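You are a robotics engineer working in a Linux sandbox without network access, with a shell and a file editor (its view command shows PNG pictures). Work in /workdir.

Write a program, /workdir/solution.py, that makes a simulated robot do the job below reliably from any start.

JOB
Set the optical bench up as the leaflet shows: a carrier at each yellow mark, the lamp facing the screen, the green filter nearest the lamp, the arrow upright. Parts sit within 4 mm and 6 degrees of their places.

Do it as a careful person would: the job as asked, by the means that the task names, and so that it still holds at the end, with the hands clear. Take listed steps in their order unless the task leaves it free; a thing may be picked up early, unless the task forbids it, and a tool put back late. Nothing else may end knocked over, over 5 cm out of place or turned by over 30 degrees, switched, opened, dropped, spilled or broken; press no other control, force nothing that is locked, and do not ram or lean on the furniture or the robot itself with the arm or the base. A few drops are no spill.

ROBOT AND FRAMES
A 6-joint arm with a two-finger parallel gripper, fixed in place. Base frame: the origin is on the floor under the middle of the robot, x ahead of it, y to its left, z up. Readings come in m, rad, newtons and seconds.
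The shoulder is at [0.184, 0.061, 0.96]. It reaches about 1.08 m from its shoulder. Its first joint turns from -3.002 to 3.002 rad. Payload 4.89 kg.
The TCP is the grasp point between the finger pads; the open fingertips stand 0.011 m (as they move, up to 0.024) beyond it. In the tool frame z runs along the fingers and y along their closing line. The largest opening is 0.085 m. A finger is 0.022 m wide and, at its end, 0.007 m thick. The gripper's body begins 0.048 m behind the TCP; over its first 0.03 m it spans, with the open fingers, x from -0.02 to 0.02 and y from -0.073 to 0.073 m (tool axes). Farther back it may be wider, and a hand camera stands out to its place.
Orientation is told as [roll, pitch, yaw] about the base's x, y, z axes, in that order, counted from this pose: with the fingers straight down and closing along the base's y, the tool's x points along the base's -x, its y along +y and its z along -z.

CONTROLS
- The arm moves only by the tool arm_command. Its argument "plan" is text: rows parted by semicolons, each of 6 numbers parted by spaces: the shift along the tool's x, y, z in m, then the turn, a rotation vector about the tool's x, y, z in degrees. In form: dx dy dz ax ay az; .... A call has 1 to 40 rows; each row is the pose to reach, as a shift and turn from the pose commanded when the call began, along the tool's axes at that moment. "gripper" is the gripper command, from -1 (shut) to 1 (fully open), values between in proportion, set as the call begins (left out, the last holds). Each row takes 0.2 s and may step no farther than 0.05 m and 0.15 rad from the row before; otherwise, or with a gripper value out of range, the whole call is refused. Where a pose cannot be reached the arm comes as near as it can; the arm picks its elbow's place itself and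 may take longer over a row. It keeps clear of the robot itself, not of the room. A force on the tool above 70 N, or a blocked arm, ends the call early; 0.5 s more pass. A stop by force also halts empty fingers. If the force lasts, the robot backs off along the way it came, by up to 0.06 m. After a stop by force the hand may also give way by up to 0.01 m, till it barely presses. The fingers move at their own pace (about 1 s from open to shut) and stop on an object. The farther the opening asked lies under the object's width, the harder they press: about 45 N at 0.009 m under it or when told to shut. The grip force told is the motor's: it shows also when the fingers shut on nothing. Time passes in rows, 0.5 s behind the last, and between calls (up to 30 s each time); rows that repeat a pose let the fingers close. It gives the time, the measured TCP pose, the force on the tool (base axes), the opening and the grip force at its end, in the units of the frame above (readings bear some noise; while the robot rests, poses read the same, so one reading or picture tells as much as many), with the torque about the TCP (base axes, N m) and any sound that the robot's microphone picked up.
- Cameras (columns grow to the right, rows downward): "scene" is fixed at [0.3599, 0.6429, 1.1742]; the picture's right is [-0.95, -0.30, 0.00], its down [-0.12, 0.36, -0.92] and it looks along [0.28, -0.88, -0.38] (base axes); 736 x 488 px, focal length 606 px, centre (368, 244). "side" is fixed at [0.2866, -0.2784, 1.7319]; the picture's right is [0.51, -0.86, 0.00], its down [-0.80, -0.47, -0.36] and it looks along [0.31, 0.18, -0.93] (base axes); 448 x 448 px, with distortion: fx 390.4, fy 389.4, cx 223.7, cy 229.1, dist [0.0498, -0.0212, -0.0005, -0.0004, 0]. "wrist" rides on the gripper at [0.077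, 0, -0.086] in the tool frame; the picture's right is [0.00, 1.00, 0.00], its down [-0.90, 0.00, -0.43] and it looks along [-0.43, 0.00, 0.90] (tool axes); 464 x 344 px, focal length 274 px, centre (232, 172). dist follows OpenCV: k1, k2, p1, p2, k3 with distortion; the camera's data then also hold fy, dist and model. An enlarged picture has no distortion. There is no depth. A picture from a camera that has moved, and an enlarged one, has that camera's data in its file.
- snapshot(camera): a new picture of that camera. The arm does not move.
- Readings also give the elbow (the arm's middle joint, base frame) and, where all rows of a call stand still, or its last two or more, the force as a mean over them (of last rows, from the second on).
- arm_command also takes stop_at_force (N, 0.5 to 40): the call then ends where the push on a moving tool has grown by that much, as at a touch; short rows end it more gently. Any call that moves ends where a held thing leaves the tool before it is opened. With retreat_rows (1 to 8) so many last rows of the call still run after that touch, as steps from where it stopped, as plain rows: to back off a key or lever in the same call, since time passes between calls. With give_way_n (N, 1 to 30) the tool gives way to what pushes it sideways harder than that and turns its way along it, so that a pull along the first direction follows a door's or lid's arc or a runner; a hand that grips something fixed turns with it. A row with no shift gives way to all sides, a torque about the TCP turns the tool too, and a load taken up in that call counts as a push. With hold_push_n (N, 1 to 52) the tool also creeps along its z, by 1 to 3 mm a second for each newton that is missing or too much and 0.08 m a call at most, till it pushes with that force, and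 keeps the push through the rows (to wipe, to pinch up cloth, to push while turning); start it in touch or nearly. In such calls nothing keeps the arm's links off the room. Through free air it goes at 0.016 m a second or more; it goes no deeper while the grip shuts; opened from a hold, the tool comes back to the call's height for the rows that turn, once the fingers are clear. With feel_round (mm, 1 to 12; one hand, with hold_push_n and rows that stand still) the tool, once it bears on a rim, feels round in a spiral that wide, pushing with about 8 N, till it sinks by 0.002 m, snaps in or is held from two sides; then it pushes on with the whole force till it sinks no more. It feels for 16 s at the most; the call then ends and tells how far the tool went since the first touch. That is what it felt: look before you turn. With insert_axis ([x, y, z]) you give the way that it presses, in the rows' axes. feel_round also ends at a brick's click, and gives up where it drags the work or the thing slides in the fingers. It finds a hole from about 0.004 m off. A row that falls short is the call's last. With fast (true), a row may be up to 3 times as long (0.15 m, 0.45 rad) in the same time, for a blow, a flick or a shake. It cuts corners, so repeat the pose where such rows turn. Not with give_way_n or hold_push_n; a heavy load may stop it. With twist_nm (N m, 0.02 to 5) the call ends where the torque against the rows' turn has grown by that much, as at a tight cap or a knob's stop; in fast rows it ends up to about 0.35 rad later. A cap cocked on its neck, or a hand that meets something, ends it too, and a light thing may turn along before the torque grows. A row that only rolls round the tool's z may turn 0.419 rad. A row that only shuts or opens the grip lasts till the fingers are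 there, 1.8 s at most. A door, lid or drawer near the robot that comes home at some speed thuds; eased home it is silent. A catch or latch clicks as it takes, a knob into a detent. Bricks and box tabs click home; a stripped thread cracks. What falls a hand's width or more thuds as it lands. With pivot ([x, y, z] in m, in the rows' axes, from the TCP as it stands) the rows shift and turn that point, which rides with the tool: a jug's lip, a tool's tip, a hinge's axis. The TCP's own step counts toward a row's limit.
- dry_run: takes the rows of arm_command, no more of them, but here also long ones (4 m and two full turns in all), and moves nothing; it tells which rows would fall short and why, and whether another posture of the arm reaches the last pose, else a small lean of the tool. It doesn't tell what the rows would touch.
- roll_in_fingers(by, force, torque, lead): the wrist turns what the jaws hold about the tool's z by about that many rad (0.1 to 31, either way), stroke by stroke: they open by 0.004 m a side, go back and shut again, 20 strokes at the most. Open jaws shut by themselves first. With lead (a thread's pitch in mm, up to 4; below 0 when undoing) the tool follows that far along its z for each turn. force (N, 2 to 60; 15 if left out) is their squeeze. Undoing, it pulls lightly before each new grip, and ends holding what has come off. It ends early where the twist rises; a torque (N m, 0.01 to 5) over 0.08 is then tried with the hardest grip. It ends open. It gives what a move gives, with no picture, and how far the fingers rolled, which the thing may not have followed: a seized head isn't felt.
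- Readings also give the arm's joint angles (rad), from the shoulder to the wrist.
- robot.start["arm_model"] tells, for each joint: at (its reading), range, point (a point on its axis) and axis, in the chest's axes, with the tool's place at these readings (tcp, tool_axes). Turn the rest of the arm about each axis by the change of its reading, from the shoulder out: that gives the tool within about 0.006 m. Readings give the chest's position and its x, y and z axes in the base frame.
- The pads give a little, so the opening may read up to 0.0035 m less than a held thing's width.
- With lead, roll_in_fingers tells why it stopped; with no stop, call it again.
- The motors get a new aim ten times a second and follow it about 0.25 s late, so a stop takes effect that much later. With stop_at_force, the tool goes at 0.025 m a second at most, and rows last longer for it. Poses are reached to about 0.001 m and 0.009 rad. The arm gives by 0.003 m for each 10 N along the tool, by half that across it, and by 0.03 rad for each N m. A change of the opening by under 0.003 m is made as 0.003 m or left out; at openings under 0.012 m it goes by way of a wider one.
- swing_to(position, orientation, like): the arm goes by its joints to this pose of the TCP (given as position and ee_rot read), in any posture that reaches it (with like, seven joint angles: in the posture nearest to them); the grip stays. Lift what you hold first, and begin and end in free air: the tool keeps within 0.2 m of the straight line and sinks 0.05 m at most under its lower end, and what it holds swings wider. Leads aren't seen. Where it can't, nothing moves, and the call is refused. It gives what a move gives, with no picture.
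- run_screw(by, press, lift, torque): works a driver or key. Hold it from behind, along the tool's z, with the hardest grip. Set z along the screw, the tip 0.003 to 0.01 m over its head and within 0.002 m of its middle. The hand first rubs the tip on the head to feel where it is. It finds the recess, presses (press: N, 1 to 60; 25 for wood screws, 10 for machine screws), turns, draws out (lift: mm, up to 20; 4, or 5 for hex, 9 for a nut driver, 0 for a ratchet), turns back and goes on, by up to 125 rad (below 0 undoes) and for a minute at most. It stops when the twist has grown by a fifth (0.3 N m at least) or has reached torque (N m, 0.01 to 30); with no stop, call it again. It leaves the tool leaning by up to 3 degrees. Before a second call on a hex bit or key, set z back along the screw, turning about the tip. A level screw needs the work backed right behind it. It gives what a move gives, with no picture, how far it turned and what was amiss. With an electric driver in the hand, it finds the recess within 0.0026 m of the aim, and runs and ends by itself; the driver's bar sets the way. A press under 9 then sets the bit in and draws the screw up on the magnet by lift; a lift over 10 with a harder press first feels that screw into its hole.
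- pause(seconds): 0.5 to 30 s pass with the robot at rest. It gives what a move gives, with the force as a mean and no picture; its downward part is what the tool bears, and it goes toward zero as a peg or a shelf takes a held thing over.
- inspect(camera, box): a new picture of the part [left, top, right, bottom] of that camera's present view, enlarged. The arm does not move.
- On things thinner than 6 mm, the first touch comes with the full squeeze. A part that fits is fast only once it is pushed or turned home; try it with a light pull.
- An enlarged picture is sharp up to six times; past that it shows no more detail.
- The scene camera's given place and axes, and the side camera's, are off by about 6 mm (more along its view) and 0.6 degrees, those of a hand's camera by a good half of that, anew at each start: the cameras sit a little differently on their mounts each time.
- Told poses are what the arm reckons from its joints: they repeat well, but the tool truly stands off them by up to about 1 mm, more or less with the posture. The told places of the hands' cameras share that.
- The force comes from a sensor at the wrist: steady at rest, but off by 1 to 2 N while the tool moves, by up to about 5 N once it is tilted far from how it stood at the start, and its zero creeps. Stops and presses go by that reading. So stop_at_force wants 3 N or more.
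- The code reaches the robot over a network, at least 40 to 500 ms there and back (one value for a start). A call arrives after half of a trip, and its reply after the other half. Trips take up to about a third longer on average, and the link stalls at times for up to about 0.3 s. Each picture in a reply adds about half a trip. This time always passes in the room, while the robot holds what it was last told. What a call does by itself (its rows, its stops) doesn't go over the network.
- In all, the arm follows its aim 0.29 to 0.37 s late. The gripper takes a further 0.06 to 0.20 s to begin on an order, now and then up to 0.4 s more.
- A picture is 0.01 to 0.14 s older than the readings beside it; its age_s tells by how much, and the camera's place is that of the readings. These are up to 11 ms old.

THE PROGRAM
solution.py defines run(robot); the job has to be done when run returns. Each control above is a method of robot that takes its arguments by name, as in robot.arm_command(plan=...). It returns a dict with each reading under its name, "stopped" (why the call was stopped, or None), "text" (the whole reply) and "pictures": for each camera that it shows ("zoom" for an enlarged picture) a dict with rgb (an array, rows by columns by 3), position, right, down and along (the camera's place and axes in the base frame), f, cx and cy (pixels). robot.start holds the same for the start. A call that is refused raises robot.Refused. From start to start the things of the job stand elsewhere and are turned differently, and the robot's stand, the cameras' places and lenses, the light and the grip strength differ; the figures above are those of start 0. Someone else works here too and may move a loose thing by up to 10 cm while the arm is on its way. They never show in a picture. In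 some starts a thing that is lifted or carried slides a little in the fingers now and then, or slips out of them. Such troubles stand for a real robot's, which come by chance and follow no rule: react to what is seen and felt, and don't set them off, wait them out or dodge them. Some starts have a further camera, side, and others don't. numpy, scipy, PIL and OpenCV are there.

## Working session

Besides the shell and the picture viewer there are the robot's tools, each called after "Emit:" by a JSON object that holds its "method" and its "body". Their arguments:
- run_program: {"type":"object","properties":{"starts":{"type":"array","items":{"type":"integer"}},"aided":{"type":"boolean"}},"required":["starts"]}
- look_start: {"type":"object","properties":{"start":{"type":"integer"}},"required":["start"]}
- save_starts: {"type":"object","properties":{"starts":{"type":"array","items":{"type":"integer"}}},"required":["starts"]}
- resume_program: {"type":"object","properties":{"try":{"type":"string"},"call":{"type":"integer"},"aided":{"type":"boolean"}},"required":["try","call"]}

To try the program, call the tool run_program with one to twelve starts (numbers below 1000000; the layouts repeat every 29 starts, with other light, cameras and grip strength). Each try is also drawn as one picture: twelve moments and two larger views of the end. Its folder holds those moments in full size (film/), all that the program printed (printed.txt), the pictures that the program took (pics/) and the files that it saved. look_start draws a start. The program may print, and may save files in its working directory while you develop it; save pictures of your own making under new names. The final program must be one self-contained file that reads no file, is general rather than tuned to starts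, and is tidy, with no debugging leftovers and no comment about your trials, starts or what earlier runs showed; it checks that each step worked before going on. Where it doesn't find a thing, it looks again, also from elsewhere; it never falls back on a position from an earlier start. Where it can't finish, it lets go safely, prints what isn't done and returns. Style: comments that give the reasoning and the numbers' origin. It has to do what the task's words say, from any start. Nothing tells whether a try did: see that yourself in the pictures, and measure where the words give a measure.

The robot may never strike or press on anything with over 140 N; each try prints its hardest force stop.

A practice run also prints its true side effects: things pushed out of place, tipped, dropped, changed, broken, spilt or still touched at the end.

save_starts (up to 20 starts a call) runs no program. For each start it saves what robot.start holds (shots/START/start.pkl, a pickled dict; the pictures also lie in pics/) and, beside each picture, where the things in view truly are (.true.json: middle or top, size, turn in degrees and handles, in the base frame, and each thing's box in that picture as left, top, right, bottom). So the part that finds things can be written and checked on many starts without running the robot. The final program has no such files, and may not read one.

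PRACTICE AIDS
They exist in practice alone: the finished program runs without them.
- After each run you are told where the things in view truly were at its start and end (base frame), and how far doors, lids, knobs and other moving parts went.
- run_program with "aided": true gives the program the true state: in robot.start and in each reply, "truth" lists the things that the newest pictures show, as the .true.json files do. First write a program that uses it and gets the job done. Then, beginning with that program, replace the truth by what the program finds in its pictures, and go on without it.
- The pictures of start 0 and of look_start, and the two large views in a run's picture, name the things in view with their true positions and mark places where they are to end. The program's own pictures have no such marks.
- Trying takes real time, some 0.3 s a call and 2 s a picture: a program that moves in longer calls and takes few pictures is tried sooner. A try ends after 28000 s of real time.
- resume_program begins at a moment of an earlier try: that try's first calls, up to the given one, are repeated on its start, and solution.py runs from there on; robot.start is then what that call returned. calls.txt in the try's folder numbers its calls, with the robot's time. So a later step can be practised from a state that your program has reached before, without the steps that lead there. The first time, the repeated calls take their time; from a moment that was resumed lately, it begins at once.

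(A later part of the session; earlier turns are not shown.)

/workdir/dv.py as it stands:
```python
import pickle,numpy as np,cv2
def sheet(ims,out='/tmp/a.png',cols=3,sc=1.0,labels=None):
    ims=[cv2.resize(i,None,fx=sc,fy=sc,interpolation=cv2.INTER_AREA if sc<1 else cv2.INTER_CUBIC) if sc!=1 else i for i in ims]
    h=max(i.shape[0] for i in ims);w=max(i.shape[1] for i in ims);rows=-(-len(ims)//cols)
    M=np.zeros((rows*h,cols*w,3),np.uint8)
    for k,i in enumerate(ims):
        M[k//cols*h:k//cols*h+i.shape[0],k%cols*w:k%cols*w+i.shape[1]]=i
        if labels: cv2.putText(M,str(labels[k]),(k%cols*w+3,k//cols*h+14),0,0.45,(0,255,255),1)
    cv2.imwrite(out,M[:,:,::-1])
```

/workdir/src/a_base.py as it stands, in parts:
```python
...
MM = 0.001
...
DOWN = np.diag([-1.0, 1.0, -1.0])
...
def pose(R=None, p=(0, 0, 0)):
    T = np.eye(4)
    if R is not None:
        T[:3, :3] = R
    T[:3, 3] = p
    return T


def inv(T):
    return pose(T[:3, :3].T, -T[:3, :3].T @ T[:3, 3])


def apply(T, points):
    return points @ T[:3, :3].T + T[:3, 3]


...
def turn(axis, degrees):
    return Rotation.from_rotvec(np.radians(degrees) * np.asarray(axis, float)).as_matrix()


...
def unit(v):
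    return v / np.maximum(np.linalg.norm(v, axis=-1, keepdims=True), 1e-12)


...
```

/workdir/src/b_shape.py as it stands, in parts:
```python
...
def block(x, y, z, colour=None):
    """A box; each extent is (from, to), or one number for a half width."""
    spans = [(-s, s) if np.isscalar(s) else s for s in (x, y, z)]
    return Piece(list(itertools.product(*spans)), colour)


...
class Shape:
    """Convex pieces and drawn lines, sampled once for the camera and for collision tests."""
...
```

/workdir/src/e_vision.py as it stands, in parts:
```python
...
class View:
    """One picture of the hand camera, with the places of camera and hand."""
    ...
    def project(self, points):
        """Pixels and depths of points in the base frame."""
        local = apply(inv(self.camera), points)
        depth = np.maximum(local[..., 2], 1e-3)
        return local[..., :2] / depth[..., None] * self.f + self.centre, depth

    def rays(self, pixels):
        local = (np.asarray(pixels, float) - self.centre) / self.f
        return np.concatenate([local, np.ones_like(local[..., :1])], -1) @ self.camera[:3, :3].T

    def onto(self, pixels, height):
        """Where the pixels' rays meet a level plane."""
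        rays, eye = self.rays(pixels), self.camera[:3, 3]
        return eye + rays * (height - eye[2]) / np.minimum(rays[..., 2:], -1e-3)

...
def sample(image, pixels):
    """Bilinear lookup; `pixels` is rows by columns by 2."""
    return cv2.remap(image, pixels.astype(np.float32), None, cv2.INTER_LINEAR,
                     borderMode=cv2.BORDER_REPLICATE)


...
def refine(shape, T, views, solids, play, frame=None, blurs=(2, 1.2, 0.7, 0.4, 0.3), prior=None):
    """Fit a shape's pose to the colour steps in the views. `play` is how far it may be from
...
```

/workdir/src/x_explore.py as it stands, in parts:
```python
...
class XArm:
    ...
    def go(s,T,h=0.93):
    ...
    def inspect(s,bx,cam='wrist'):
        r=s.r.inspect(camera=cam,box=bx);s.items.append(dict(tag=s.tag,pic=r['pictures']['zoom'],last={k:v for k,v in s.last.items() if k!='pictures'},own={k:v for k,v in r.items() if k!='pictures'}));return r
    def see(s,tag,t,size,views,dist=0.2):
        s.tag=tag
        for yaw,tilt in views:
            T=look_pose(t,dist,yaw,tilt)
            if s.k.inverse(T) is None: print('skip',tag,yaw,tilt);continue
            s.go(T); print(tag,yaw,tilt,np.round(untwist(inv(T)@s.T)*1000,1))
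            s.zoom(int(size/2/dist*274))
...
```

View /tmp/a.png

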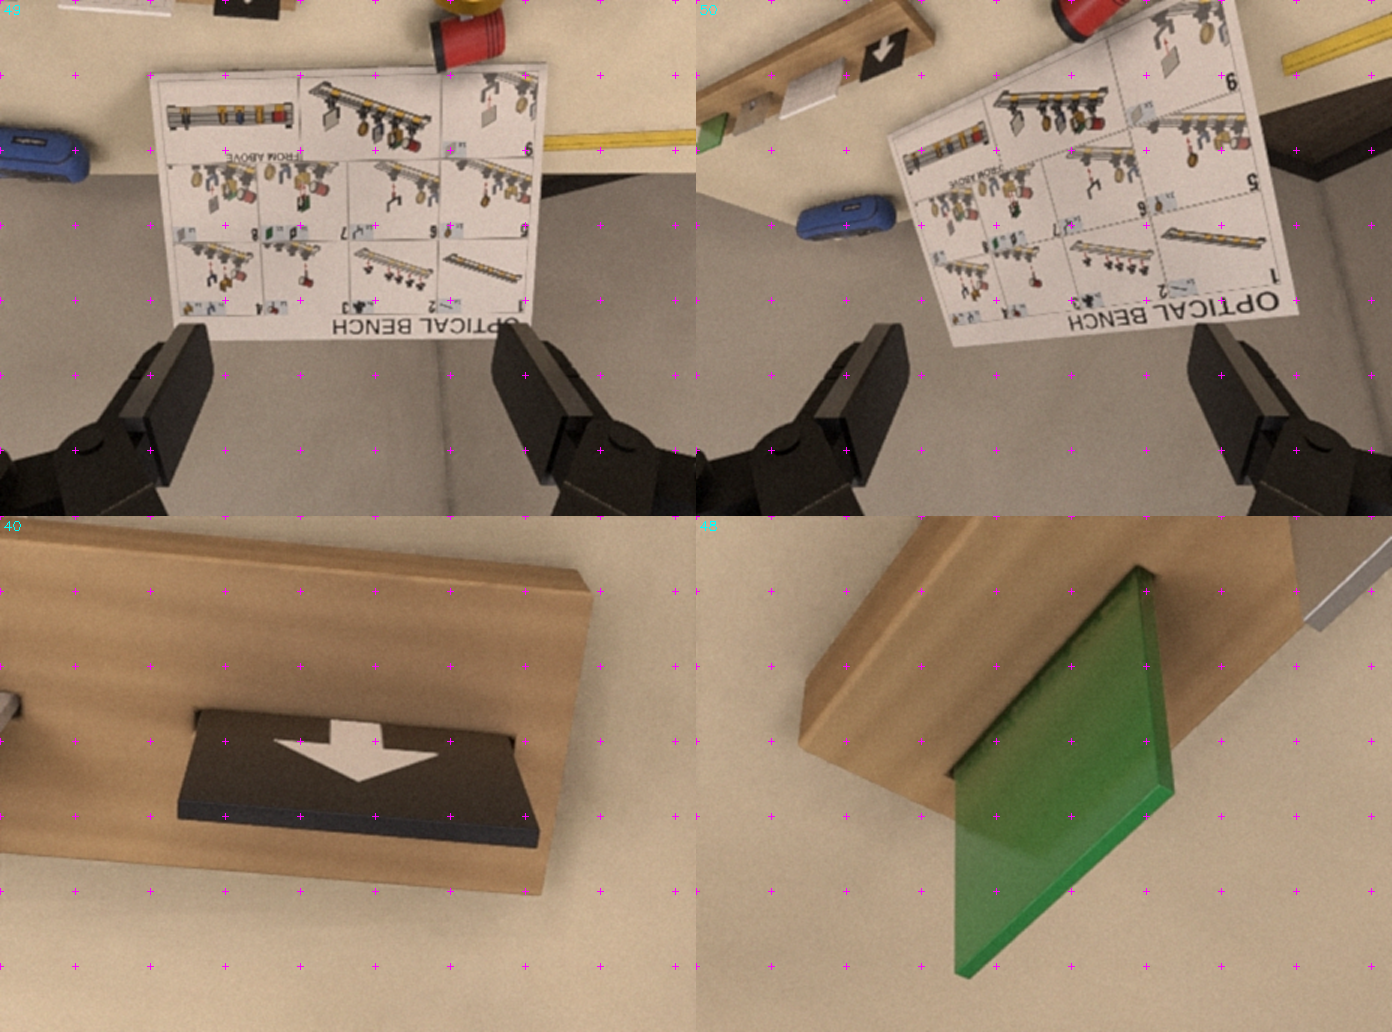

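```bash
cd /workdir; cat > m3.py <<'E'
from dv import *
exec(open('dims.py').read())
np.set_printoptions(suppress=True,linewidth=160,precision=2)
L=pickle.load(open('runs/008_start0/log.pkl','rb'))
W,D,mount,dV=pickle.load(open('W1.pkl','rb'))
V=[View(l['pic'],l['last']['finger_gap'],mount) for l in L]
def tri(obs):
    A=np.zeros((3,3));b=np.zeros(3)
    for i,px in obs:
        r=unit(V[i].rays(np.array(px)/1.5-0.17));M=np.eye(3)-np.outer(r,r);A+=M;b+=M@V[i].camera[:3,3]
    return np.linalg.solve(A,b)
bl=tri([(49,(150,73)),(50,(192,135))]);tl=tri([(49,(176,340)),(50,(257,347))]);print(bl*1000,tl*1000,np.linalg.norm(tl-bl),np.degrees(np.arcsin(unit(tl-bl)[2])))
br=V[49].onto(np.array([546,63])/1.5,bl[2]);print(br*1000,np.linalg.norm(br-bl))
sh=Shape([block(200,(0,3),(0,325))],step=4*MM)
R=np.column_stack([unit(bl-br),np.cross(unit(tl-bl),unit(bl-br)),unit(tl-bl)]);T=pose(Rotation.from_matrix(R).as_matrix(),(bl+br)/2)
for w in (198,200,202):
  for h in (325,330,335,340):
    sh=Shape([block(w,(0,3),(0,h))],step=4*MM)
    U,q=refine(sh,T,V[49:52],[],[10,10,10,3,3,3],blurs=(6,4,2,1.5,1));print(w,h,round(q,2),U[:3,3]*1000,Rotation.from_matrix(U[:3,:3]).as_euler('ZYX',degrees=True))
def face(i,T,w,h,y,res=0.2):
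    xs=np.arange(-w,w,res);zs=np.arange(h,-2,-res);P=np.stack(np.broadcast_arrays(xs[None],y,zs[:,None]),-1)*MM
    im=sample(V[i].rgb,V[i].project(apply(T,P))[0]).astype(np.uint8)
    for x in range(-int(w//10*10),int(w),10):
        for z in range(0,int(h),10): cv2.drawMarker(im,(int((x+w)/res),int((h-z)/res)),(255,0,255),0,6,1)
    return im
ims=[face(41,W['arrow'],42,64,-1.5),face(45,W['aperture'],42,64,-1.5),face(43,W['screen'],42,64,-1.5)]
for i in (52,54,56):
    v=V[i];im=v.rgb.astype(np.uint8).copy()
    for p in v.hand[0]:
        px=v.project(apply(v.tool,p.corners))[0];cv2.polylines(im,[cv2.convexHull(px.astype(np.int32))],True,(0,255,0),1)
    ims.append(im)
sheet(ims,cols=3)
sh=Shape([block(169.8,25.8,(0,17))],step=3*MM)
U,q=refine(sh,pose(turn(Z,-95),[0.8345,-0.322,0.7403]),V[40:49],[],[3,3,1,.1,.1,1]);print(U[:3,3],q)
for n in ['arrow','screen','aperture','filter']: print(n,apply(inv(U),W[n][:3,3])*1000)
# lamp rings
T=W['lamp'];ys=np.arange(-30,0,0.25);P=np.c_[np.full(len(ys),21.1*0.96),ys,np.full(len(ys),65+21.1*0.28)]
for s in (1,-1):
  c=sample(V[31].rgb,V[31].project(apply(T,P*[s,1,1]*MM))[0][None])[0][:,0];d=c<0.7*np.median(c);print(ys[1:][d[1:]!=d[:-1]])
E
python3 m3.py
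```

```text
[ 961.13 -321.4   743.34] [1106.55 -314.92 1006.15] 0.30042930639970666 61.01751945857479
[947.73  98.42 743.34] 0.4200376696503451
198 325 0.39 [ 944.29 -111.63  754.18] [-88.34  -0.34 -29.48]
198 330 0.39 [ 944.36 -111.62  754.11] [-88.36  -0.35 -29.46]
198 335 0.39 [ 944.39 -111.62  754.08] [-88.37  -0.36 -29.45]
198 340 0.39 [ 944.65 -111.64  753.81] [-88.41  -0.41 -29.37]
200 325 0.4 [ 944.96 -111.11  753.53] [-88.2    0.06 -29.79]
200 330 0.41 [ 946.03 -111.04  752.36] [-88.44  -0.33 -29.42]
200 335 0.4 [ 944.92 -111.12  753.57] [-88.2    0.06 -29.8 ]
200 340 0.39 [ 946.81 -111.36  751.55] [-88.37  -0.21 -29.17]
202 325 0.41 [ 950.58 -112.42  747.57] [-88.55  -0.48 -28.37]
202 330 0.41 [ 950.56 -112.43  747.6 ] [-88.57  -0.49 -28.3 ]
202 335 0.41 [ 950.56 -112.44  747.59] [-88.58  -0.5  -28.3 ]
202 340 0.4 [ 950.7  -112.54  747.47] [-88.59  -0.43 -27.95]
[ 0.83 -0.32  0.74] 0.6334241713499678
arrow [-135.1     0.09    3.32]
screen [-40.28   0.03   3.33]
aperture [54.64 -0.24  3.51]
filter [134.83  -0.46   3.35]
[-23.75 -22.25 -19.75 -18.25 -15.75 -14.25]
[-25.25 -23.5  -20.5  -18.75 -15.75 -14.25]
```

View /tmp/a.png

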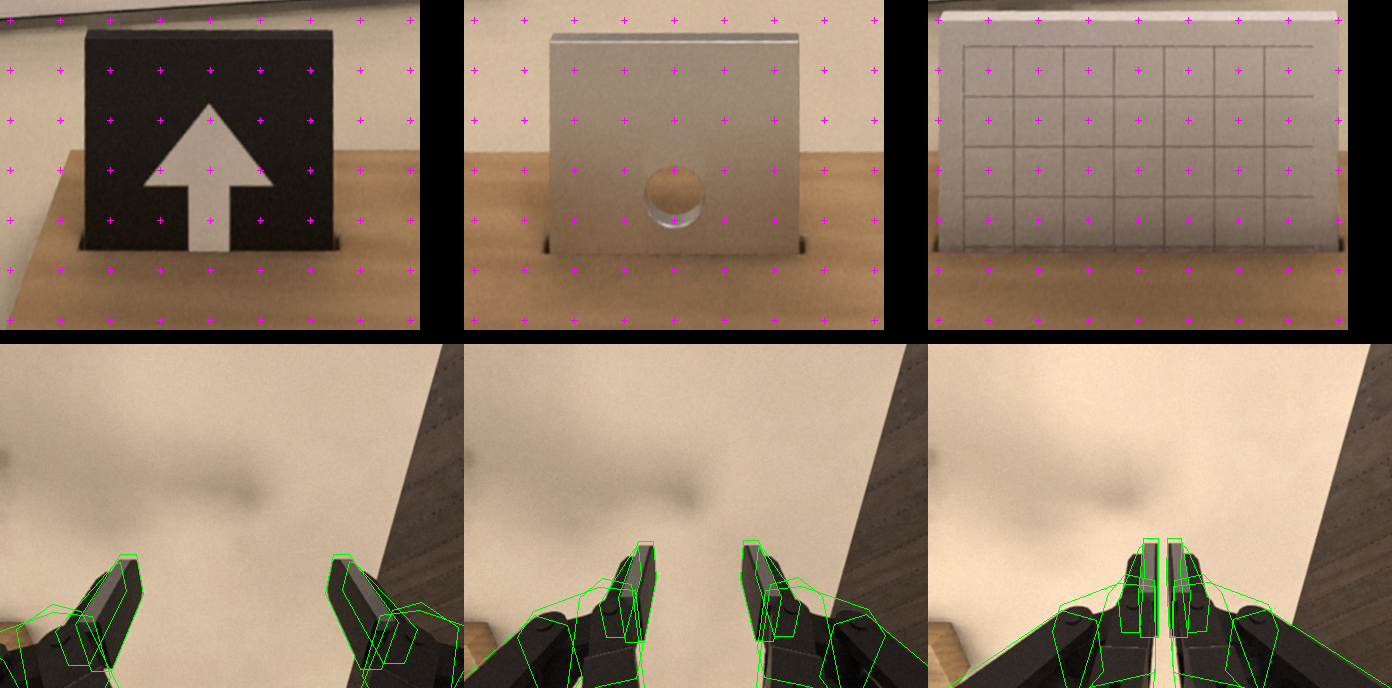

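```bash
cd /workdir; cat src/a_base.py src/d_kin.py src/x_explore.py > solution.py
cat >> solution.py <<'E'
def run(robot):
    a=XArm(robot);see=a.see
    truth=robot.start['truth']
    if isinstance(truth,dict): truth=truth['things']
    th={t['name']:t for t in truth}
    a.tag='survey'
    for k,az in enumerate([25,0,-25,-50]):
        for r,tilt in [(0.40,0),(0.64,18)][::1 if k%2==0 else -1]:
            T=pose(turn(Z,az)@turn(Y,-tilt)@DOWN,turn(Z,az)@[r,0,1.10]+[0.06,0,0])
            a.go(T,1.05);a.inspect([0,0,464,344])
    t=th['bench rail'];c=np.array(t['centre']);d=turn(Z,t['yaw'])@X
    see('rail',c+0.2*d*np.sign(d[1]),0.16,[(0,0),(0,55),(-90,45),(90,45),(150,20)],0.25)
    see('rail',c-0.2*d*np.sign(d[1]),0.16,[(0,30)],0.25)
    see('double',th['double frame']['centre'],0.13,[(-60,35),(60,35)],0.25)
    see('lamp',th['bench lamp']['centre'],0.14,[(0,28),(-50,45),(50,45)],0.28)
    r=robot.dry_run(plan='0 0 -0.1 0 0 0;0.9 0 0 0 0 0;0 0 0 0 0 0');print(r)
    pickle.dump((a.items,truth,{k:v for k,v in robot.start.items() if k!='pictures'}),open('log.pkl','wb'))
E
```

```text
(no output)
```

Emit:
{"method": "run_program", "body": {"starts": [0,30,2,33,6,41,15,46,23,55,27,48], "aided": true}}

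```text
start 0: the program ran to its end; ended at 83 s after 39 calls; force stops 0; side effects: none; picture: runs/009_start0/film.png
truly, at the start (base frame, m): bench rail middle [0.686, -0.149, 0.757], turned -90.0 degrees; rail carrier middle [0.525, -0.127, 0.762], turned 75.0 degrees; rail carrier middle [0.56, -0.24, 0.762], turned 59.0 degrees; rail carrier middle [0.515, -0.306, 0.762], turned -92.0 degrees; rail carrier middle [0.572, -0.379, 0.762], turned -99.0 degrees; rail carrier middle [0.587, -0.51, 0.762], turned -163.0 degrees; single frame middle [0.805, 0.152, 0.784], turned -90.0 degrees; bench lamp middle [0.879, -0.007, 0.756], turned 12.0 degrees; mounted lens middle [0.805, -0.03, 0.791], turned -90.0 degrees; wide frame middle [0.524, 0.104, 0.784], turned -89.0 degrees; double frame middle [0.646, 0.174, 0.754], turned 21.0 degrees; arrow target middle [0.845, -0.188, 0.771], turned -95.0 degrees; picture screen middle [0.836, -0.283, 0.773], turned -95.0 degrees; aperture plate middle [0.828, -0.377, 0.771], turned -95.0 degrees; colour filter middle [0.822, -0.457, 0.771], turned -95.0 degrees; post holder middle [0.525, 0.048, 0.752], turned -89.0 degrees
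truly, at the end (base frame, m): bench rail middle [0.686, -0.149, 0.757], turned -90.0 degrees; rail carrier middle [0.525, -0.127, 0.762], turned 75.0 degrees; rail carrier middle [0.56, -0.24, 0.762], turned 59.0 degrees; rail carrier middle [0.515, -0.306, 0.762], turned -92.0 degrees; rail carrier middle [0.572, -0.379, 0.762], turned -99.0 degrees; rail carrier middle [0.587, -0.51, 0.762], turned -163.0 degrees; single frame middle [0.805, 0.152, 0.784], turned -90.0 degrees; bench lamp middle [0.879, -0.007, 0.756], turned 12.0 degrees; mounted lens middle [0.805, -0.03, 0.791], turned -90.0 degrees; wide frame middle [0.524, 0.104, 0.784], turned -89.0 degrees; double frame middle [0.646, 0.174, 0.754], turned 21.0 degrees; arrow target middle [0.845, -0.188, 0.771], turned -95.0 degrees; picture screen middle [0.836, -0.283, 0.773], turned -95.0 degrees; aperture plate middle [0.828, -0.377, 0.771], turned -95.0 degrees; colour filter middle [0.822, -0.457, 0.771], turned -95.0 degrees; post holder middle [0.805, 0.06, 0.752], turned -90.0 degrees
. ]
lamp -50 45 [-0.4  0.3  0.3 -3.3  4.8 -5.8]
lamp 50 45 [-0.4  1.  -0.8  7.8 -2.2 -2. ]
{'stopped': None, 'text': 'every row is in reach', 'every row is in reach': '', 'truth': [{'name': 'bench rail', 'centre': [0.686, -0.149, 0.757], 'size': [0.51, 0.1, 0.034], 'yaw': -90.0, 'tilt': 0, 'foot_top_z': [0.74, 0.774]}, {'name': 'rail carrier', 'centre': [0.525, -0.127, 0.762], 'size': [0.036, 0.04, 0.044], 'yaw': 75.0, 'tilt': 0, 'foot_top_z': [0.74, 0.784]}, {'name': 'rail carrier', 'centre': [0.56, -0.24, 0.762], 'size': [0.036, 0.04, 0.044], 'yaw': 59.0, 'tilt': 0, 'foot_top_z': [0.74, 0.784]}, {'name': 'rail carrier', 'centre': [0.515, -0.306, 0.762], 'size': [0.036, 0.04, 0.044], 'yaw': -92.0, 'tilt': 0, 'foot_top_z':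 [0.74, 0.784]}, {'name': 'rail carrier', 'centre': [0.572, -0.379, 0.762], 'size': [0.036, 0.04, 0.044], 'yaw': -99.0, 'tilt': 0, 'foot_top_z': [0.74, 0.784]}, {'name': 'rail carrier', 'centre': [0.587, -0.51, 0.762], 'size': [0.036, 0.04, 0.044], 'yaw': -163.0, 'tilt': 0, 'foot_top_z': [0.74, 0.784]}, {'name': 'single frame', 'centre': [0.805, 0.152, 0.784], 'size': [0.059, 0.012, 0.078], 'yaw': -90.0, 'tilt': 0, 'foot_top_z': [0.745, 0.823]}, {'name': 'bench lamp', 'centre': [0.879, -0.007, 0.756], 'size': [0.045, 0.062, 0.088], 'yaw': 12.0, 'tilt': 74, 'foot_top_z': [0.722, 0.791]}, {'name': 'mounted lens', 'centre': [0.805, -0.03, 0.791], 'size': [0.056, 0.012, 0.093], 'yaw': -90.0, 'tilt': 0, 'foot_top_z': [0.745, 0.838]}, {'name': 'wide frame', 'centre': [0.524, 0.104, 0.784], 'size': [0.089, 0.012, 0.078], 'yaw': -89.0, 'tilt': 0, 'foot_top_z': [0.745, 0.823]}, {'name': 'double frame', 'centre': [0.646, 0.174, 0.754], 'size': [0.059, 0.028, 0.078], 'yaw': 21.0, 'tilt': 90, 'foot_top_z': [0.74, 0.768]}, {'name': 'arrow target', 'centre': [0.845, -0.188, 0.771], 'size': [0.05, 0.003, 0.056], 'yaw': -95.0, 'tilt': 2, 'foot_top_z': [0.743, 0.799]}, {'name': 'picture screen', 'centre': [0.836, -0.283, 0.773], 'size': [0.08, 0.003, 0.06], 'yaw': -95.0, 'tilt': 2, 'foot_top_z': [0.743, 0.803]}, {'name': 'aperture plate', 'centre': [0.828, -0.377, 0.771], 'size': [0.05, 0.003, 0.056], 'yaw': -95.0, 'tilt': 2, 'foot_top_z': [0.743, 0.799]}, {'name': 'colour filter', 'centre': [0.822, -0.457, 0.771], 'size': [0.05, 0.003, 0.056], 'yaw': -95.0, 'tilt': 2, 'foot_top_z': [0.743, 0.799]}, {'name': 'post holder', 'centre': [0.805, 0.06, 0.752], 'size': [0.25, 0.056, 0.024], 'yaw': -90.0, 'tilt': 0, 'foot_top_z': [0.74, 0.764]}], 'pictures': {}}

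start 30: the program ran to its end; ended at 72 s after 37 calls; force stops 0; side effects: none; picture: runs/009_start30/film.png
truly, at the start (base frame, m): bench rail middle [0.641, -0.18, 0.757], turned -90.0 degrees; rail carrier middle [0.538, -0.286, 0.762], turned 12.0 degrees; rail carrier middle [0.499, -0.208, 0.762], turned -50.0 degrees; rail carrier middle [0.494, -0.363, 0.762], turned -20.0 degrees; rail carrier middle [0.549, -0.45, 0.762], turned 94.0 degrees; rail carrier middle [0.553, -0.576, 0.762], turned 45.0 degrees; single frame middle [0.739, 0.109, 0.784], turned -87.0 degrees; bench lamp middle [0.805, 0.061, 0.765], turned -153.0 degrees; mounted lens middle [0.748, -0.073, 0.791], turned -87.0 degrees; wide frame middle [0.531, 0.112, 0.784], turned -91.0 degrees; double frame middle [0.457, 0.062, 0.754], turned -148.0 degrees; arrow target middle [0.805, -0.204, 0.771], turned -98.0 degrees; picture screen middle [0.792, -0.298, 0.773], turned -98.0 degrees; aperture plate middle [0.779, -0.392, 0.771], turned -98.0 degrees; colour filter middle [0.77, -0.472, 0.771], turned -98.0 degrees; post holder middle [0.53, 0.056, 0.752], turned -91.0 degrees
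truly, at the end (base frame, m): bench rail middle [0.641, -0.18, 0.757], turned -90.0 degrees; rail carrier middle [0.538, -0.286, 0.762], turned 12.0 degrees; rail carrier middle [0.499, -0.208, 0.762], turned -50.0 degrees; rail carrier middle [0.494, -0.363, 0.762], turned -20.0 degrees; rail carrier middle [0.549, -0.45, 0.762], turned 94.0 degrees; rail carrier middle [0.553, -0.576, 0.762], turned 45.0 degrees; single frame middle [0.739, 0.109, 0.784], turned -87.0 degrees; bench lamp middle [0.805, 0.061, 0.765], turned -153.0 degrees; mounted lens middle [0.748, -0.073, 0.791], turned -87.0 degrees; wide frame middle [0.531, 0.112, 0.784], turned -91.0 degrees; double frame middle [0.457, 0.062, 0.754], turned -148.0 degrees; arrow target middle [0.805, -0.204, 0.771], turned -98.0 degrees; picture screen middle [0.792, -0.298, 0.773], turned -98.0 degrees; aperture plate middle [0.779, -0.392, 0.771], turned -98.0 degrees; colour filter middle [0.77, -0.472, 0.771], turned -98.0 degrees; post holder middle [0.743, 0.017, 0.752], turned -87.0 degrees

lamp -50 45 [-1.1 -0.3 -0.4  1.7  1.8 -0.6]
lamp 50 45 [ 0.6  0.6  0.4 -1.6  2.8  5.8]
{'stopped': None, 'text': 'every row is in reach', 'every row is in reach': '', 'truth': [{'name': 'bench rail', 'centre': [0.641, -0.18, 0.757], 'size': [0.51, 0.1, 0.034], 'yaw': -90.0, 'tilt': 0, 'foot_top_z': [0.74, 0.774]}, {'name': 'rail carrier', 'centre': [0.538, -0.286, 0.762], 'size': [0.036, 0.04, 0.044], 'yaw': 12.0, 'tilt': 0, 'foot_top_z': [0.74, 0.784]}, {'name': 'rail carrier', 'centre': [0.499, -0.208, 0.762], 'size': [0.036, 0.04, 0.044], 'yaw': -50.0, 'tilt': 0, 'foot_top_z': [0.74, 0.784]}, {'name': 'rail carrier', 'centre': [0.494, -0.363, 0.762], 'size': [0.036, 0.04, 0.044], 'yaw': -20.0, 'tilt': 0, 'foot_top_z':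 [0.74, 0.784]}, {'name': 'rail carrier', 'centre': [0.549, -0.45, 0.762], 'size': [0.036, 0.04, 0.044], 'yaw': 94.0, 'tilt': 0, 'foot_top_z': [0.74, 0.784]}, {'name': 'rail carrier', 'centre': [0.553, -0.576, 0.762], 'size': [0.036, 0.04, 0.044], 'yaw': 45.0, 'tilt': 0, 'foot_top_z': [0.74, 0.784]}, {'name': 'single frame', 'centre': [0.739, 0.109, 0.784], 'size': [0.059, 0.012, 0.078], 'yaw': -87.0, 'tilt': 0, 'foot_top_z': [0.745, 0.823]}, {'name': 'bench lamp', 'centre': [0.805, 0.061, 0.765], 'size': [0.045, 0.062, 0.088], 'yaw': -153.0, 'tilt': 99, 'foot_top_z': [0.735, 0.795]}, {'name': 'mounted lens', 'centre': [0.748, -0.073, 0.791], 'size': [0.056, 0.012, 0.093], 'yaw': -87.0, 'tilt': 0, 'foot_top_z': [0.745, 0.838]}, {'name': 'wide frame', 'centre': [0.531, 0.112, 0.784], 'size': [0.089, 0.012, 0.078], 'yaw': -91.0, 'tilt': 0, 'foot_top_z': [0.745, 0.823]}, {'name': 'double frame', 'centre': [0.457, 0.062, 0.754], 'size': [0.059, 0.028, 0.078], 'yaw': -148.0, 'tilt': 90, 'foot_top_z': [0.74, 0.768]}, {'name': 'arrow target', 'centre': [0.805, -0.204, 0.771], 'size': [0.05, 0.003, 0.056], 'yaw': -98.0, 'tilt': 2, 'foot_top_z': [0.743, 0.799]}, {'name': 'picture screen', 'centre': [0.792, -0.298, 0.773], 'size': [0.08, 0.003, 0.06], 'yaw': -98.0, 'tilt': 2, 'foot_top_z': [0.743, 0.803]}, {'name': 'aperture plate', 'centre': [0.779, -0.392, 0.771], 'size': [0.05, 0.003, 0.056], 'yaw': -98.0, 'tilt': 2, 'foot_top_z': [0.743, 0.799]}, {'name': 'colour filter', 'centre': [0.77, -0.472, 0.771], 'size': [0.05, 0.003, 0.056], 'yaw': -98.0, 'tilt': 2, 'foot_top_z': [0.743, 0.799]}, {'name': 'post holder', 'centre': [0.743, 0.017, 0.752], 'size': [0.25, 0.056, 0.024], 'yaw': -87.0, 'tilt': 0, 'foot_top_z': [0.74, 0.764]}], 'pictures': {}}

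start 2: the program ran to its end; ended at 82 s after 37 calls; force stops 0; side effects: none; picture: runs/009_start2/film.png
truly, at the start (base frame, m): bench rail middle [0.582, -0.083, 0.757], turned 89.0 degrees; rail carrier middle [0.423, -0.175, 0.762], turned 167.0 degrees; rail carrier middle [0.4, -0.256, 0.762], turned 165.0 degrees; rail carrier middle [0.48, -0.186, 0.762], turned -90.0 degrees; rail carrier middle [0.479, -0.323, 0.762], turned 24.0 degrees; rail carrier middle [0.562, -0.396, 0.762], turned 23.0 degrees; single frame middle [0.705, 0.202, 0.784], turned -90.0 degrees; bench lamp middle [0.779, 0.034, 0.756], turned 98.0 degrees; mounted lens middle [0.705, 0.02, 0.791], turned -90.0 degrees; wide frame middle [0.439, 0.171, 0.784], turned -74.0 degrees; double frame middle [0.585, 0.279, 0.754], turned 124.0 degrees; arrow target middle [0.722, -0.147, 0.771], turned -81.0 degrees; picture screen middle [0.737, -0.241, 0.773], turned -81.0 degrees; aperture plate middle [0.753, -0.334, 0.771], turned -81.0 degrees; colour filter middle [0.767, -0.413, 0.771], turned -81.0 degrees; post holder middle [0.455, 0.118, 0.752], turned -74.0 degrees
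truly, at the end (base frame, m): bench rail middle [0.582, -0.083, 0.757], turned 89.0 degrees; rail carrier middle [0.423, -0.175, 0.762], turned 167.0 degrees; rail carrier middle [0.4, -0.256, 0.762], turned 165.0 degrees; rail carrier middle [0.48, -0.186, 0.762], turned -90.0 degrees; rail carrier middle [0.479, -0.323, 0.762], turned 24.0 degrees; rail carrier middle [0.562, -0.396, 0.762], turned 23.0 degrees; single frame middle [0.705, 0.202, 0.784], turned -90.0 degrees; bench lamp middle [0.779, 0.034, 0.756], turned 98.0 degrees; mounted lens middle [0.705, 0.02, 0.791], turned -90.0 degrees; wide frame middle [0.439, 0.171, 0.784], turned -74.0 degrees; double frame middle [0.585, 0.279, 0.754], turned 124.0 degrees; arrow target middle [0.722, -0.147, 0.771], turned -81.0 degrees; picture screen middle [0.737, -0.241, 0.773], turned -81.0 degrees; aperture plate middle [0.753, -0.334, 0.771], turned -81.0 degrees; colour filter middle [0.767, -0.413, 0.771], turned -81.0 degrees; post holder middle [0.705, 0.11, 0.752], turned -90.0 degrees
 -4.9]
lamp -50 45 [ 0.2  0.   0.1 -3.3 -3.2  4.6]
lamp 50 45 [-0.2  0.3  0.1 -3.2  1.8  3.2]
{'stopped': None, 'text': 'every row is in reach', 'every row is in reach': '', 'truth': [{'name': 'bench rail', 'centre': [0.582, -0.083, 0.757], 'size': [0.51, 0.1, 0.034], 'yaw': 89.0, 'tilt': 0, 'foot_top_z': [0.74, 0.774]}, {'name': 'rail carrier', 'centre': [0.423, -0.175, 0.762], 'size': [0.036, 0.04, 0.044], 'yaw': 167.0, 'tilt': 0, 'foot_top_z': [0.74, 0.784]}, {'name': 'rail carrier', 'centre': [0.4, -0.256, 0.762], 'size': [0.036, 0.04, 0.044], 'yaw': 165.0, 'tilt': 0, 'foot_top_z': [0.74, 0.784]}, {'name': 'rail carrier', 'centre': [0.48, -0.186, 0.762], 'size': [0.036, 0.04, 0.044], 'yaw': -90.0, 'tilt': 0, 'foot_top_z':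 [0.74, 0.784]}, {'name': 'rail carrier', 'centre': [0.479, -0.323, 0.762], 'size': [0.036, 0.04, 0.044], 'yaw': 24.0, 'tilt': 0, 'foot_top_z': [0.74, 0.784]}, {'name': 'rail carrier', 'centre': [0.562, -0.396, 0.762], 'size': [0.036, 0.04, 0.044], 'yaw': 23.0, 'tilt': 0, 'foot_top_z': [0.74, 0.784]}, {'name': 'single frame', 'centre': [0.705, 0.202, 0.784], 'size': [0.059, 0.012, 0.078], 'yaw': -90.0, 'tilt': 0, 'foot_top_z': [0.745, 0.823]}, {'name': 'bench lamp', 'centre': [0.779, 0.034, 0.756], 'size': [0.045, 0.062, 0.088], 'yaw': 98.0, 'tilt': 74, 'foot_top_z': [0.722, 0.791]}, {'name': 'mounted lens', 'centre': [0.705, 0.02, 0.791], 'size': [0.056, 0.012, 0.093], 'yaw': -90.0, 'tilt': 0, 'foot_top_z': [0.745, 0.838]}, {'name': 'wide frame', 'centre': [0.439, 0.171, 0.784], 'size': [0.089, 0.012, 0.078], 'yaw': -74.0, 'tilt': 0, 'foot_top_z': [0.745, 0.823]}, {'name': 'double frame', 'centre': [0.585, 0.279, 0.754], 'size': [0.059, 0.028, 0.078], 'yaw': 124.0, 'tilt': 90, 'foot_top_z': [0.74, 0.768]}, {'name': 'arrow target', 'centre': [0.722, -0.147, 0.771], 'size': [0.05, 0.003, 0.056], 'yaw': -81.0, 'tilt': 2, 'foot_top_z': [0.743, 0.799]}, {'name': 'picture screen', 'centre': [0.737, -0.241, 0.773], 'size': [0.08, 0.003, 0.06], 'yaw': -81.0, 'tilt': 2, 'foot_top_z': [0.743, 0.803]}, {'name': 'aperture plate', 'centre': [0.753, -0.334, 0.771], 'size': [0.05, 0.003, 0.056], 'yaw': -81.0, 'tilt': 2, 'foot_top_z': [0.743, 0.799]}, {'name': 'colour filter', 'centre': [0.767, -0.413, 0.771], 'size': [0.05, 0.003, 0.056], 'yaw': -81.0, 'tilt': 2, 'foot_top_z': [0.743, 0.799]}, {'name': 'post holder', 'centre': [0.705, 0.11, 0.752], 'size': [0.25, 0.056, 0.024], 'yaw': -90.0, 'tilt': 0, 'foot_top_z': [0.74, 0.764]}], 'pictures': {}}

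start 33: the program ran to its end; ended at 90 s after 39 calls; force stops 0; side effects: none; picture: runs/009_start33/film.png
truly, at the start (base frame, m): bench rail middle [0.704, -0.187, 0.757], turned -91.0 degrees; rail carrier middle [0.579, -0.264, 0.762], turned -163.0 degrees; rail carrier middle [0.606, -0.382, 0.762], turned -75.0 degrees; rail carrier middle [0.506, -0.284, 0.762], turned 130.0 degrees; rail carrier middle [0.574, -0.532, 0.762], turned 36.0 degrees; rail carrier middle [0.575, -0.635, 0.762], turned -94.0 degrees; single frame middle [0.803, 0.033, 0.784], turned -90.0 degrees; bench lamp middle [0.871, -0.106, 0.756], turned 36.0 degrees; mounted lens middle [0.805, -0.149, 0.791], turned -90.0 degrees; wide frame middle [0.572, 0.036, 0.784], turned -85.0 degrees; double frame middle [0.581, -0.111, 0.775], turned -15.0 degrees; arrow target middle [0.814, -0.242, 0.771], turned -85.0 degrees; picture screen middle [0.822, -0.337, 0.773], turned -85.0 degrees; aperture plate middle [0.829, -0.431, 0.771], turned -85.0 degrees; colour filter middle [0.837, -0.511, 0.771], turned -85.0 degrees
truly, at the end (base frame, m): bench rail middle [0.704, -0.187, 0.757], turned -91.0 degrees; rail carrier middle [0.579, -0.264, 0.762], turned -163.0 degrees; rail carrier middle [0.606, -0.382, 0.762], turned -75.0 degrees; rail carrier middle [0.506, -0.284, 0.762], turned 130.0 degrees; rail carrier middle [0.574, -0.532, 0.762], turned 36.0 degrees; rail carrier middle [0.575, -0.635, 0.762], turned -94.0 degrees; single frame middle [0.803, 0.033, 0.784], turned -90.0 degrees; bench lamp middle [0.871, -0.106, 0.756], turned 36.0 degrees; mounted lens middle [0.805, -0.149, 0.791], turned -90.0 degrees; wide frame middle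 [0.572, 0.036, 0.784], turned -85.0 degrees; double frame middle [0.581, -0.111, 0.775], turned -15.0 degrees; arrow target middle [0.814, -0.242, 0.771], turned -85.0 degrees; picture screen middle [0.822, -0.337, 0.773], turned -85.0 degrees; aperture plate middle [0.829, -0.431, 0.771], turned -85.0 degrees; colour filter middle [0.837, -0.511, 0.771], turned -85.0 degrees; post holder middle [0.804, -0.059, 0.752], turned -90.0 degrees
50 45 [-0.4  0.1  0.5  2.2  1.8  0.3]
lamp 50 45 [ 0.2  0.5  0.2 -3.2 -0.2  3.2]
{'stopped': None, 'text': 'every row is in reach', 'every row is in reach': '', 'truth': [{'name': 'bench rail', 'centre': [0.704, -0.187, 0.757], 'size': [0.51, 0.1, 0.034], 'yaw': -91.0, 'tilt': 0, 'foot_top_z': [0.74, 0.774]}, {'name': 'rail carrier', 'centre': [0.579, -0.264, 0.762], 'size': [0.036, 0.04, 0.044], 'yaw': -163.0, 'tilt': 0, 'foot_top_z': [0.74, 0.784]}, {'name': 'rail carrier', 'centre': [0.606, -0.382, 0.762], 'size': [0.036, 0.04, 0.044], 'yaw': -75.0, 'tilt': 0, 'foot_top_z': [0.74, 0.784]}, {'name': 'rail carrier', 'centre': [0.506, -0.284, 0.762], 'size': [0.036, 0.04, 0.044], 'yaw': 130.0, 'tilt': 0, 'foot_top_z': [0.74, 0.784]}, {'name': 'rail carrier', 'centre': [0.574, -0.532, 0.762], 'size': [0.036, 0.04, 0.044], 'yaw': 36.0, 'tilt': 0, 'foot_top_z': [0.74, 0.784]}, {'name': 'rail carrier', 'centre': [0.575, -0.635, 0.762], 'size': [0.036, 0.04, 0.044], 'yaw': -94.0, 'tilt': 0, 'foot_top_z': [0.74, 0.784]}, {'name': 'single frame', 'centre': [0.803, 0.033, 0.784], 'size': [0.059, 0.012, 0.078], 'yaw': -90.0, 'tilt': 0, 'foot_top_z': [0.745, 0.823]}, {'name': 'bench lamp', 'centre': [0.871, -0.106, 0.756], 'size': [0.045, 0.062, 0.088], 'yaw': 36.0, 'tilt': 74, 'foot_top_z': [0.722, 0.791]}, {'name': 'mounted lens', 'centre': [0.805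, -0.149, 0.791], 'size': [0.056, 0.012, 0.093], 'yaw': -90.0, 'tilt': 0, 'foot_top_z': [0.745, 0.838]}, {'name': 'wide frame', 'centre': [0.572, 0.036, 0.784], 'size': [0.089, 0.012, 0.078], 'yaw': -85.0, 'tilt': 0, 'foot_top_z': [0.745, 0.823]}, {'name': 'double frame', 'centre': [0.581, -0.111, 0.775], 'size': [0.059, 0.028, 0.078], 'yaw': -15.0, 'tilt': 31, 'foot_top_z': [0.735, 0.816]}, {'name': 'arrow target', 'centre': [0.814, -0.242, 0.771], 'size': [0.05, 0.003, 0.056], 'yaw': -85.0, 'tilt': 2, 'foot_top_z': [0.743, 0.799]}, {'name': 'picture screen', 'centre': [0.822, -0.337, 0.773], 'size': [0.08, 0.003, 0.06], 'yaw': -85.0, 'tilt': 2, 'foot_top_z': [0.743, 0.803]}, {'name': 'aperture plate', 'centre': [0.829, -0.431, 0.771], 'size': [0.05, 0.003, 0.056], 'yaw': -85.0, 'tilt': 2, 'foot_top_z': [0.743, 0.799]}, {'name': 'colour filter', 'centre': [0.837, -0.511, 0.771], 'size': [0.05, 0.003, 0.056], 'yaw': -85.0, 'tilt': 2, 'foot_top_z': [0.743, 0.799]}, {'name': 'post holder', 'centre': [0.804, -0.059, 0.752], 'size': [0.25, 0.056, 0.024], 'yaw': -90.0, 'tilt': 0, 'foot_top_z': [0.74, 0.764]}], 'pictures': {}}

start 6: the program ran to its end; ended at 91 s after 39 calls; force stops 0; side effects: none; picture: runs/009_start6/film.png
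truly, at the start (base frame, m): bench rail middle [0.741, -0.052, 0.757], turned -90.0 degrees; rail carrier middle [0.562, 0.04, 0.762], turned -76.0 degrees; rail carrier middle [0.59, -0.052, 0.762], turned -148.0 degrees; rail carrier middle [0.65, -0.147, 0.762], turned 82.0 degrees; rail carrier middle [0.609, -0.262, 0.762], turned -7.0 degrees; rail carrier middle [0.626, -0.391, 0.762], turned 99.0 degrees; single frame middle [0.874, 0.291, 0.784], turned -94.0 degrees; bench lamp middle [0.864, 0.2, 0.789], turned -94.0 degrees; mounted lens middle [0.86, 0.11, 0.791], turned -94.0 degrees; wide frame middle [0.629, 0.262, 0.784], turned -89.0 degrees; double frame middle [0.689, 0.292, 0.754], turned 6.0 degrees; arrow target middle [0.843, -0.106, 0.771], turned -90.0 degrees; picture screen middle [0.843, -0.201, 0.773], turned -90.0 degrees; aperture plate middle [0.842, -0.296, 0.771], turned -90.0 degrees; colour filter middle [0.844, -0.376, 0.771], turned -90.0 degrees
truly, at the end (base frame, m): bench rail middle [0.741, -0.052, 0.757], turned -90.0 degrees; rail carrier middle [0.562, 0.04, 0.762], turned -76.0 degrees; rail carrier middle [0.59, -0.052, 0.762], turned -148.0 degrees; rail carrier middle [0.65, -0.147, 0.762], turned 82.0 degrees; rail carrier middle [0.609, -0.262, 0.762], turned -7.0 degrees; rail carrier middle [0.626, -0.391, 0.762], turned 99.0 degrees; single frame middle [0.874, 0.291, 0.784], turned -94.0 degrees; bench lamp middle [0.864, 0.2, 0.789], turned -94.0 degrees; mounted lens middle [0.86, 0.11, 0.791], turned -94.0 degrees; wide frame middle [0.629, 0.262, 0.784], turned -89.0 degrees; double frame middle [0.689, 0.292, 0.754], turned 6.0 degrees; arrow target middle [0.843, -0.106, 0.771], turned -90.0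 degrees; picture screen middle [0.843, -0.201, 0.773], turned -90.0 degrees; aperture plate middle [0.842, -0.296, 0.771], turned -90.0 degrees; colour filter middle [0.844, -0.376, 0.771], turned -90.0 degrees; post holder middle [0.867, 0.2, 0.752], turned -94.0 degrees
5 -3.9  1.9]
lamp -50 45 [ 0.5 -0.1  0.   2.1 -0.2 -4.9]
lamp 50 45 [ 0.4 -0.1 -0.  -1.7  1.8  4. ]
{'stopped': None, 'text': 'every row is in reach', 'every row is in reach': '', 'truth': [{'name': 'bench rail', 'centre': [0.741, -0.052, 0.757], 'size': [0.51, 0.1, 0.034], 'yaw': -90.0, 'tilt': 0, 'foot_top_z': [0.74, 0.774]}, {'name': 'rail carrier', 'centre': [0.562, 0.04, 0.762], 'size': [0.036, 0.04, 0.044], 'yaw': -76.0, 'tilt': 0, 'foot_top_z': [0.74, 0.784]}, {'name': 'rail carrier', 'centre': [0.59, -0.052, 0.762], 'size': [0.036, 0.04, 0.044], 'yaw': -148.0, 'tilt': 0, 'foot_top_z': [0.74, 0.784]}, {'name': 'rail carrier', 'centre': [0.65, -0.147, 0.762], 'size': [0.036, 0.04, 0.044], 'yaw': 82.0, 'tilt': 0, 'foot_top_z': [0.74, 0.784]}, {'name': 'rail carrier', 'centre': [0.609, -0.262, 0.762], 'size': [0.036, 0.04, 0.044], 'yaw': -7.0, 'tilt': 0, 'foot_top_z': [0.74, 0.784]}, {'name': 'rail carrier', 'centre': [0.626, -0.391, 0.762], 'size': [0.036, 0.04, 0.044], 'yaw': 99.0, 'tilt': 0, 'foot_top_z': [0.74, 0.784]}, {'name': 'single frame', 'centre': [0.874, 0.291, 0.784], 'size': [0.059, 0.012, 0.078], 'yaw': -94.0, 'tilt': 0, 'foot_top_z': [0.745, 0.823]}, {'name': 'bench lamp', 'centre': [0.864, 0.2, 0.789], 'size': [0.045, 0.062, 0.088], 'yaw': -94.0, 'tilt': 3, 'foot_top_z': [0.743, 0.834]}, {'name': 'mounted lens', 'centre': [0.86, 0.11, 0.791], 'size': [0.056, 0.012, 0.093], 'yaw': -94.0, 'tilt': 0, 'foot_top_z': [0.745, 0.838]}, {'name': 'wide frame', 'centre': [0.629, 0.262, 0.784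], 'size': [0.089, 0.012, 0.078], 'yaw': -89.0, 'tilt': 0, 'foot_top_z': [0.745, 0.823]}, {'name': 'double frame', 'centre': [0.689, 0.292, 0.754], 'size': [0.059, 0.028, 0.078], 'yaw': 6.0, 'tilt': 90, 'foot_top_z': [0.74, 0.768]}, {'name': 'arrow target', 'centre': [0.843, -0.106, 0.771], 'size': [0.05, 0.003, 0.056], 'yaw': -90.0, 'tilt': 2, 'foot_top_z': [0.743, 0.799]}, {'name': 'picture screen', 'centre': [0.843, -0.201, 0.773], 'size': [0.08, 0.003, 0.06], 'yaw': -90.0, 'tilt': 2, 'foot_top_z': [0.743, 0.803]}, {'name': 'aperture plate', 'centre': [0.842, -0.296, 0.771], 'size': [0.05, 0.003, 0.056], 'yaw': -90.0, 'tilt': 2, 'foot_top_z': [0.743, 0.799]}, {'name': 'colour filter', 'centre': [0.844, -0.376, 0.771], 'size': [0.05, 0.003, 0.056], 'yaw': -90.0, 'tilt': 2, 'foot_top_z': [0.743, 0.799]}, {'name': 'post holder', 'centre': [0.867, 0.2, 0.752], 'size': [0.25, 0.056, 0.024], 'yaw': -94.0, 'tilt': 0, 'foot_top_z': [0.74, 0.764]}], 'pictures': {}}

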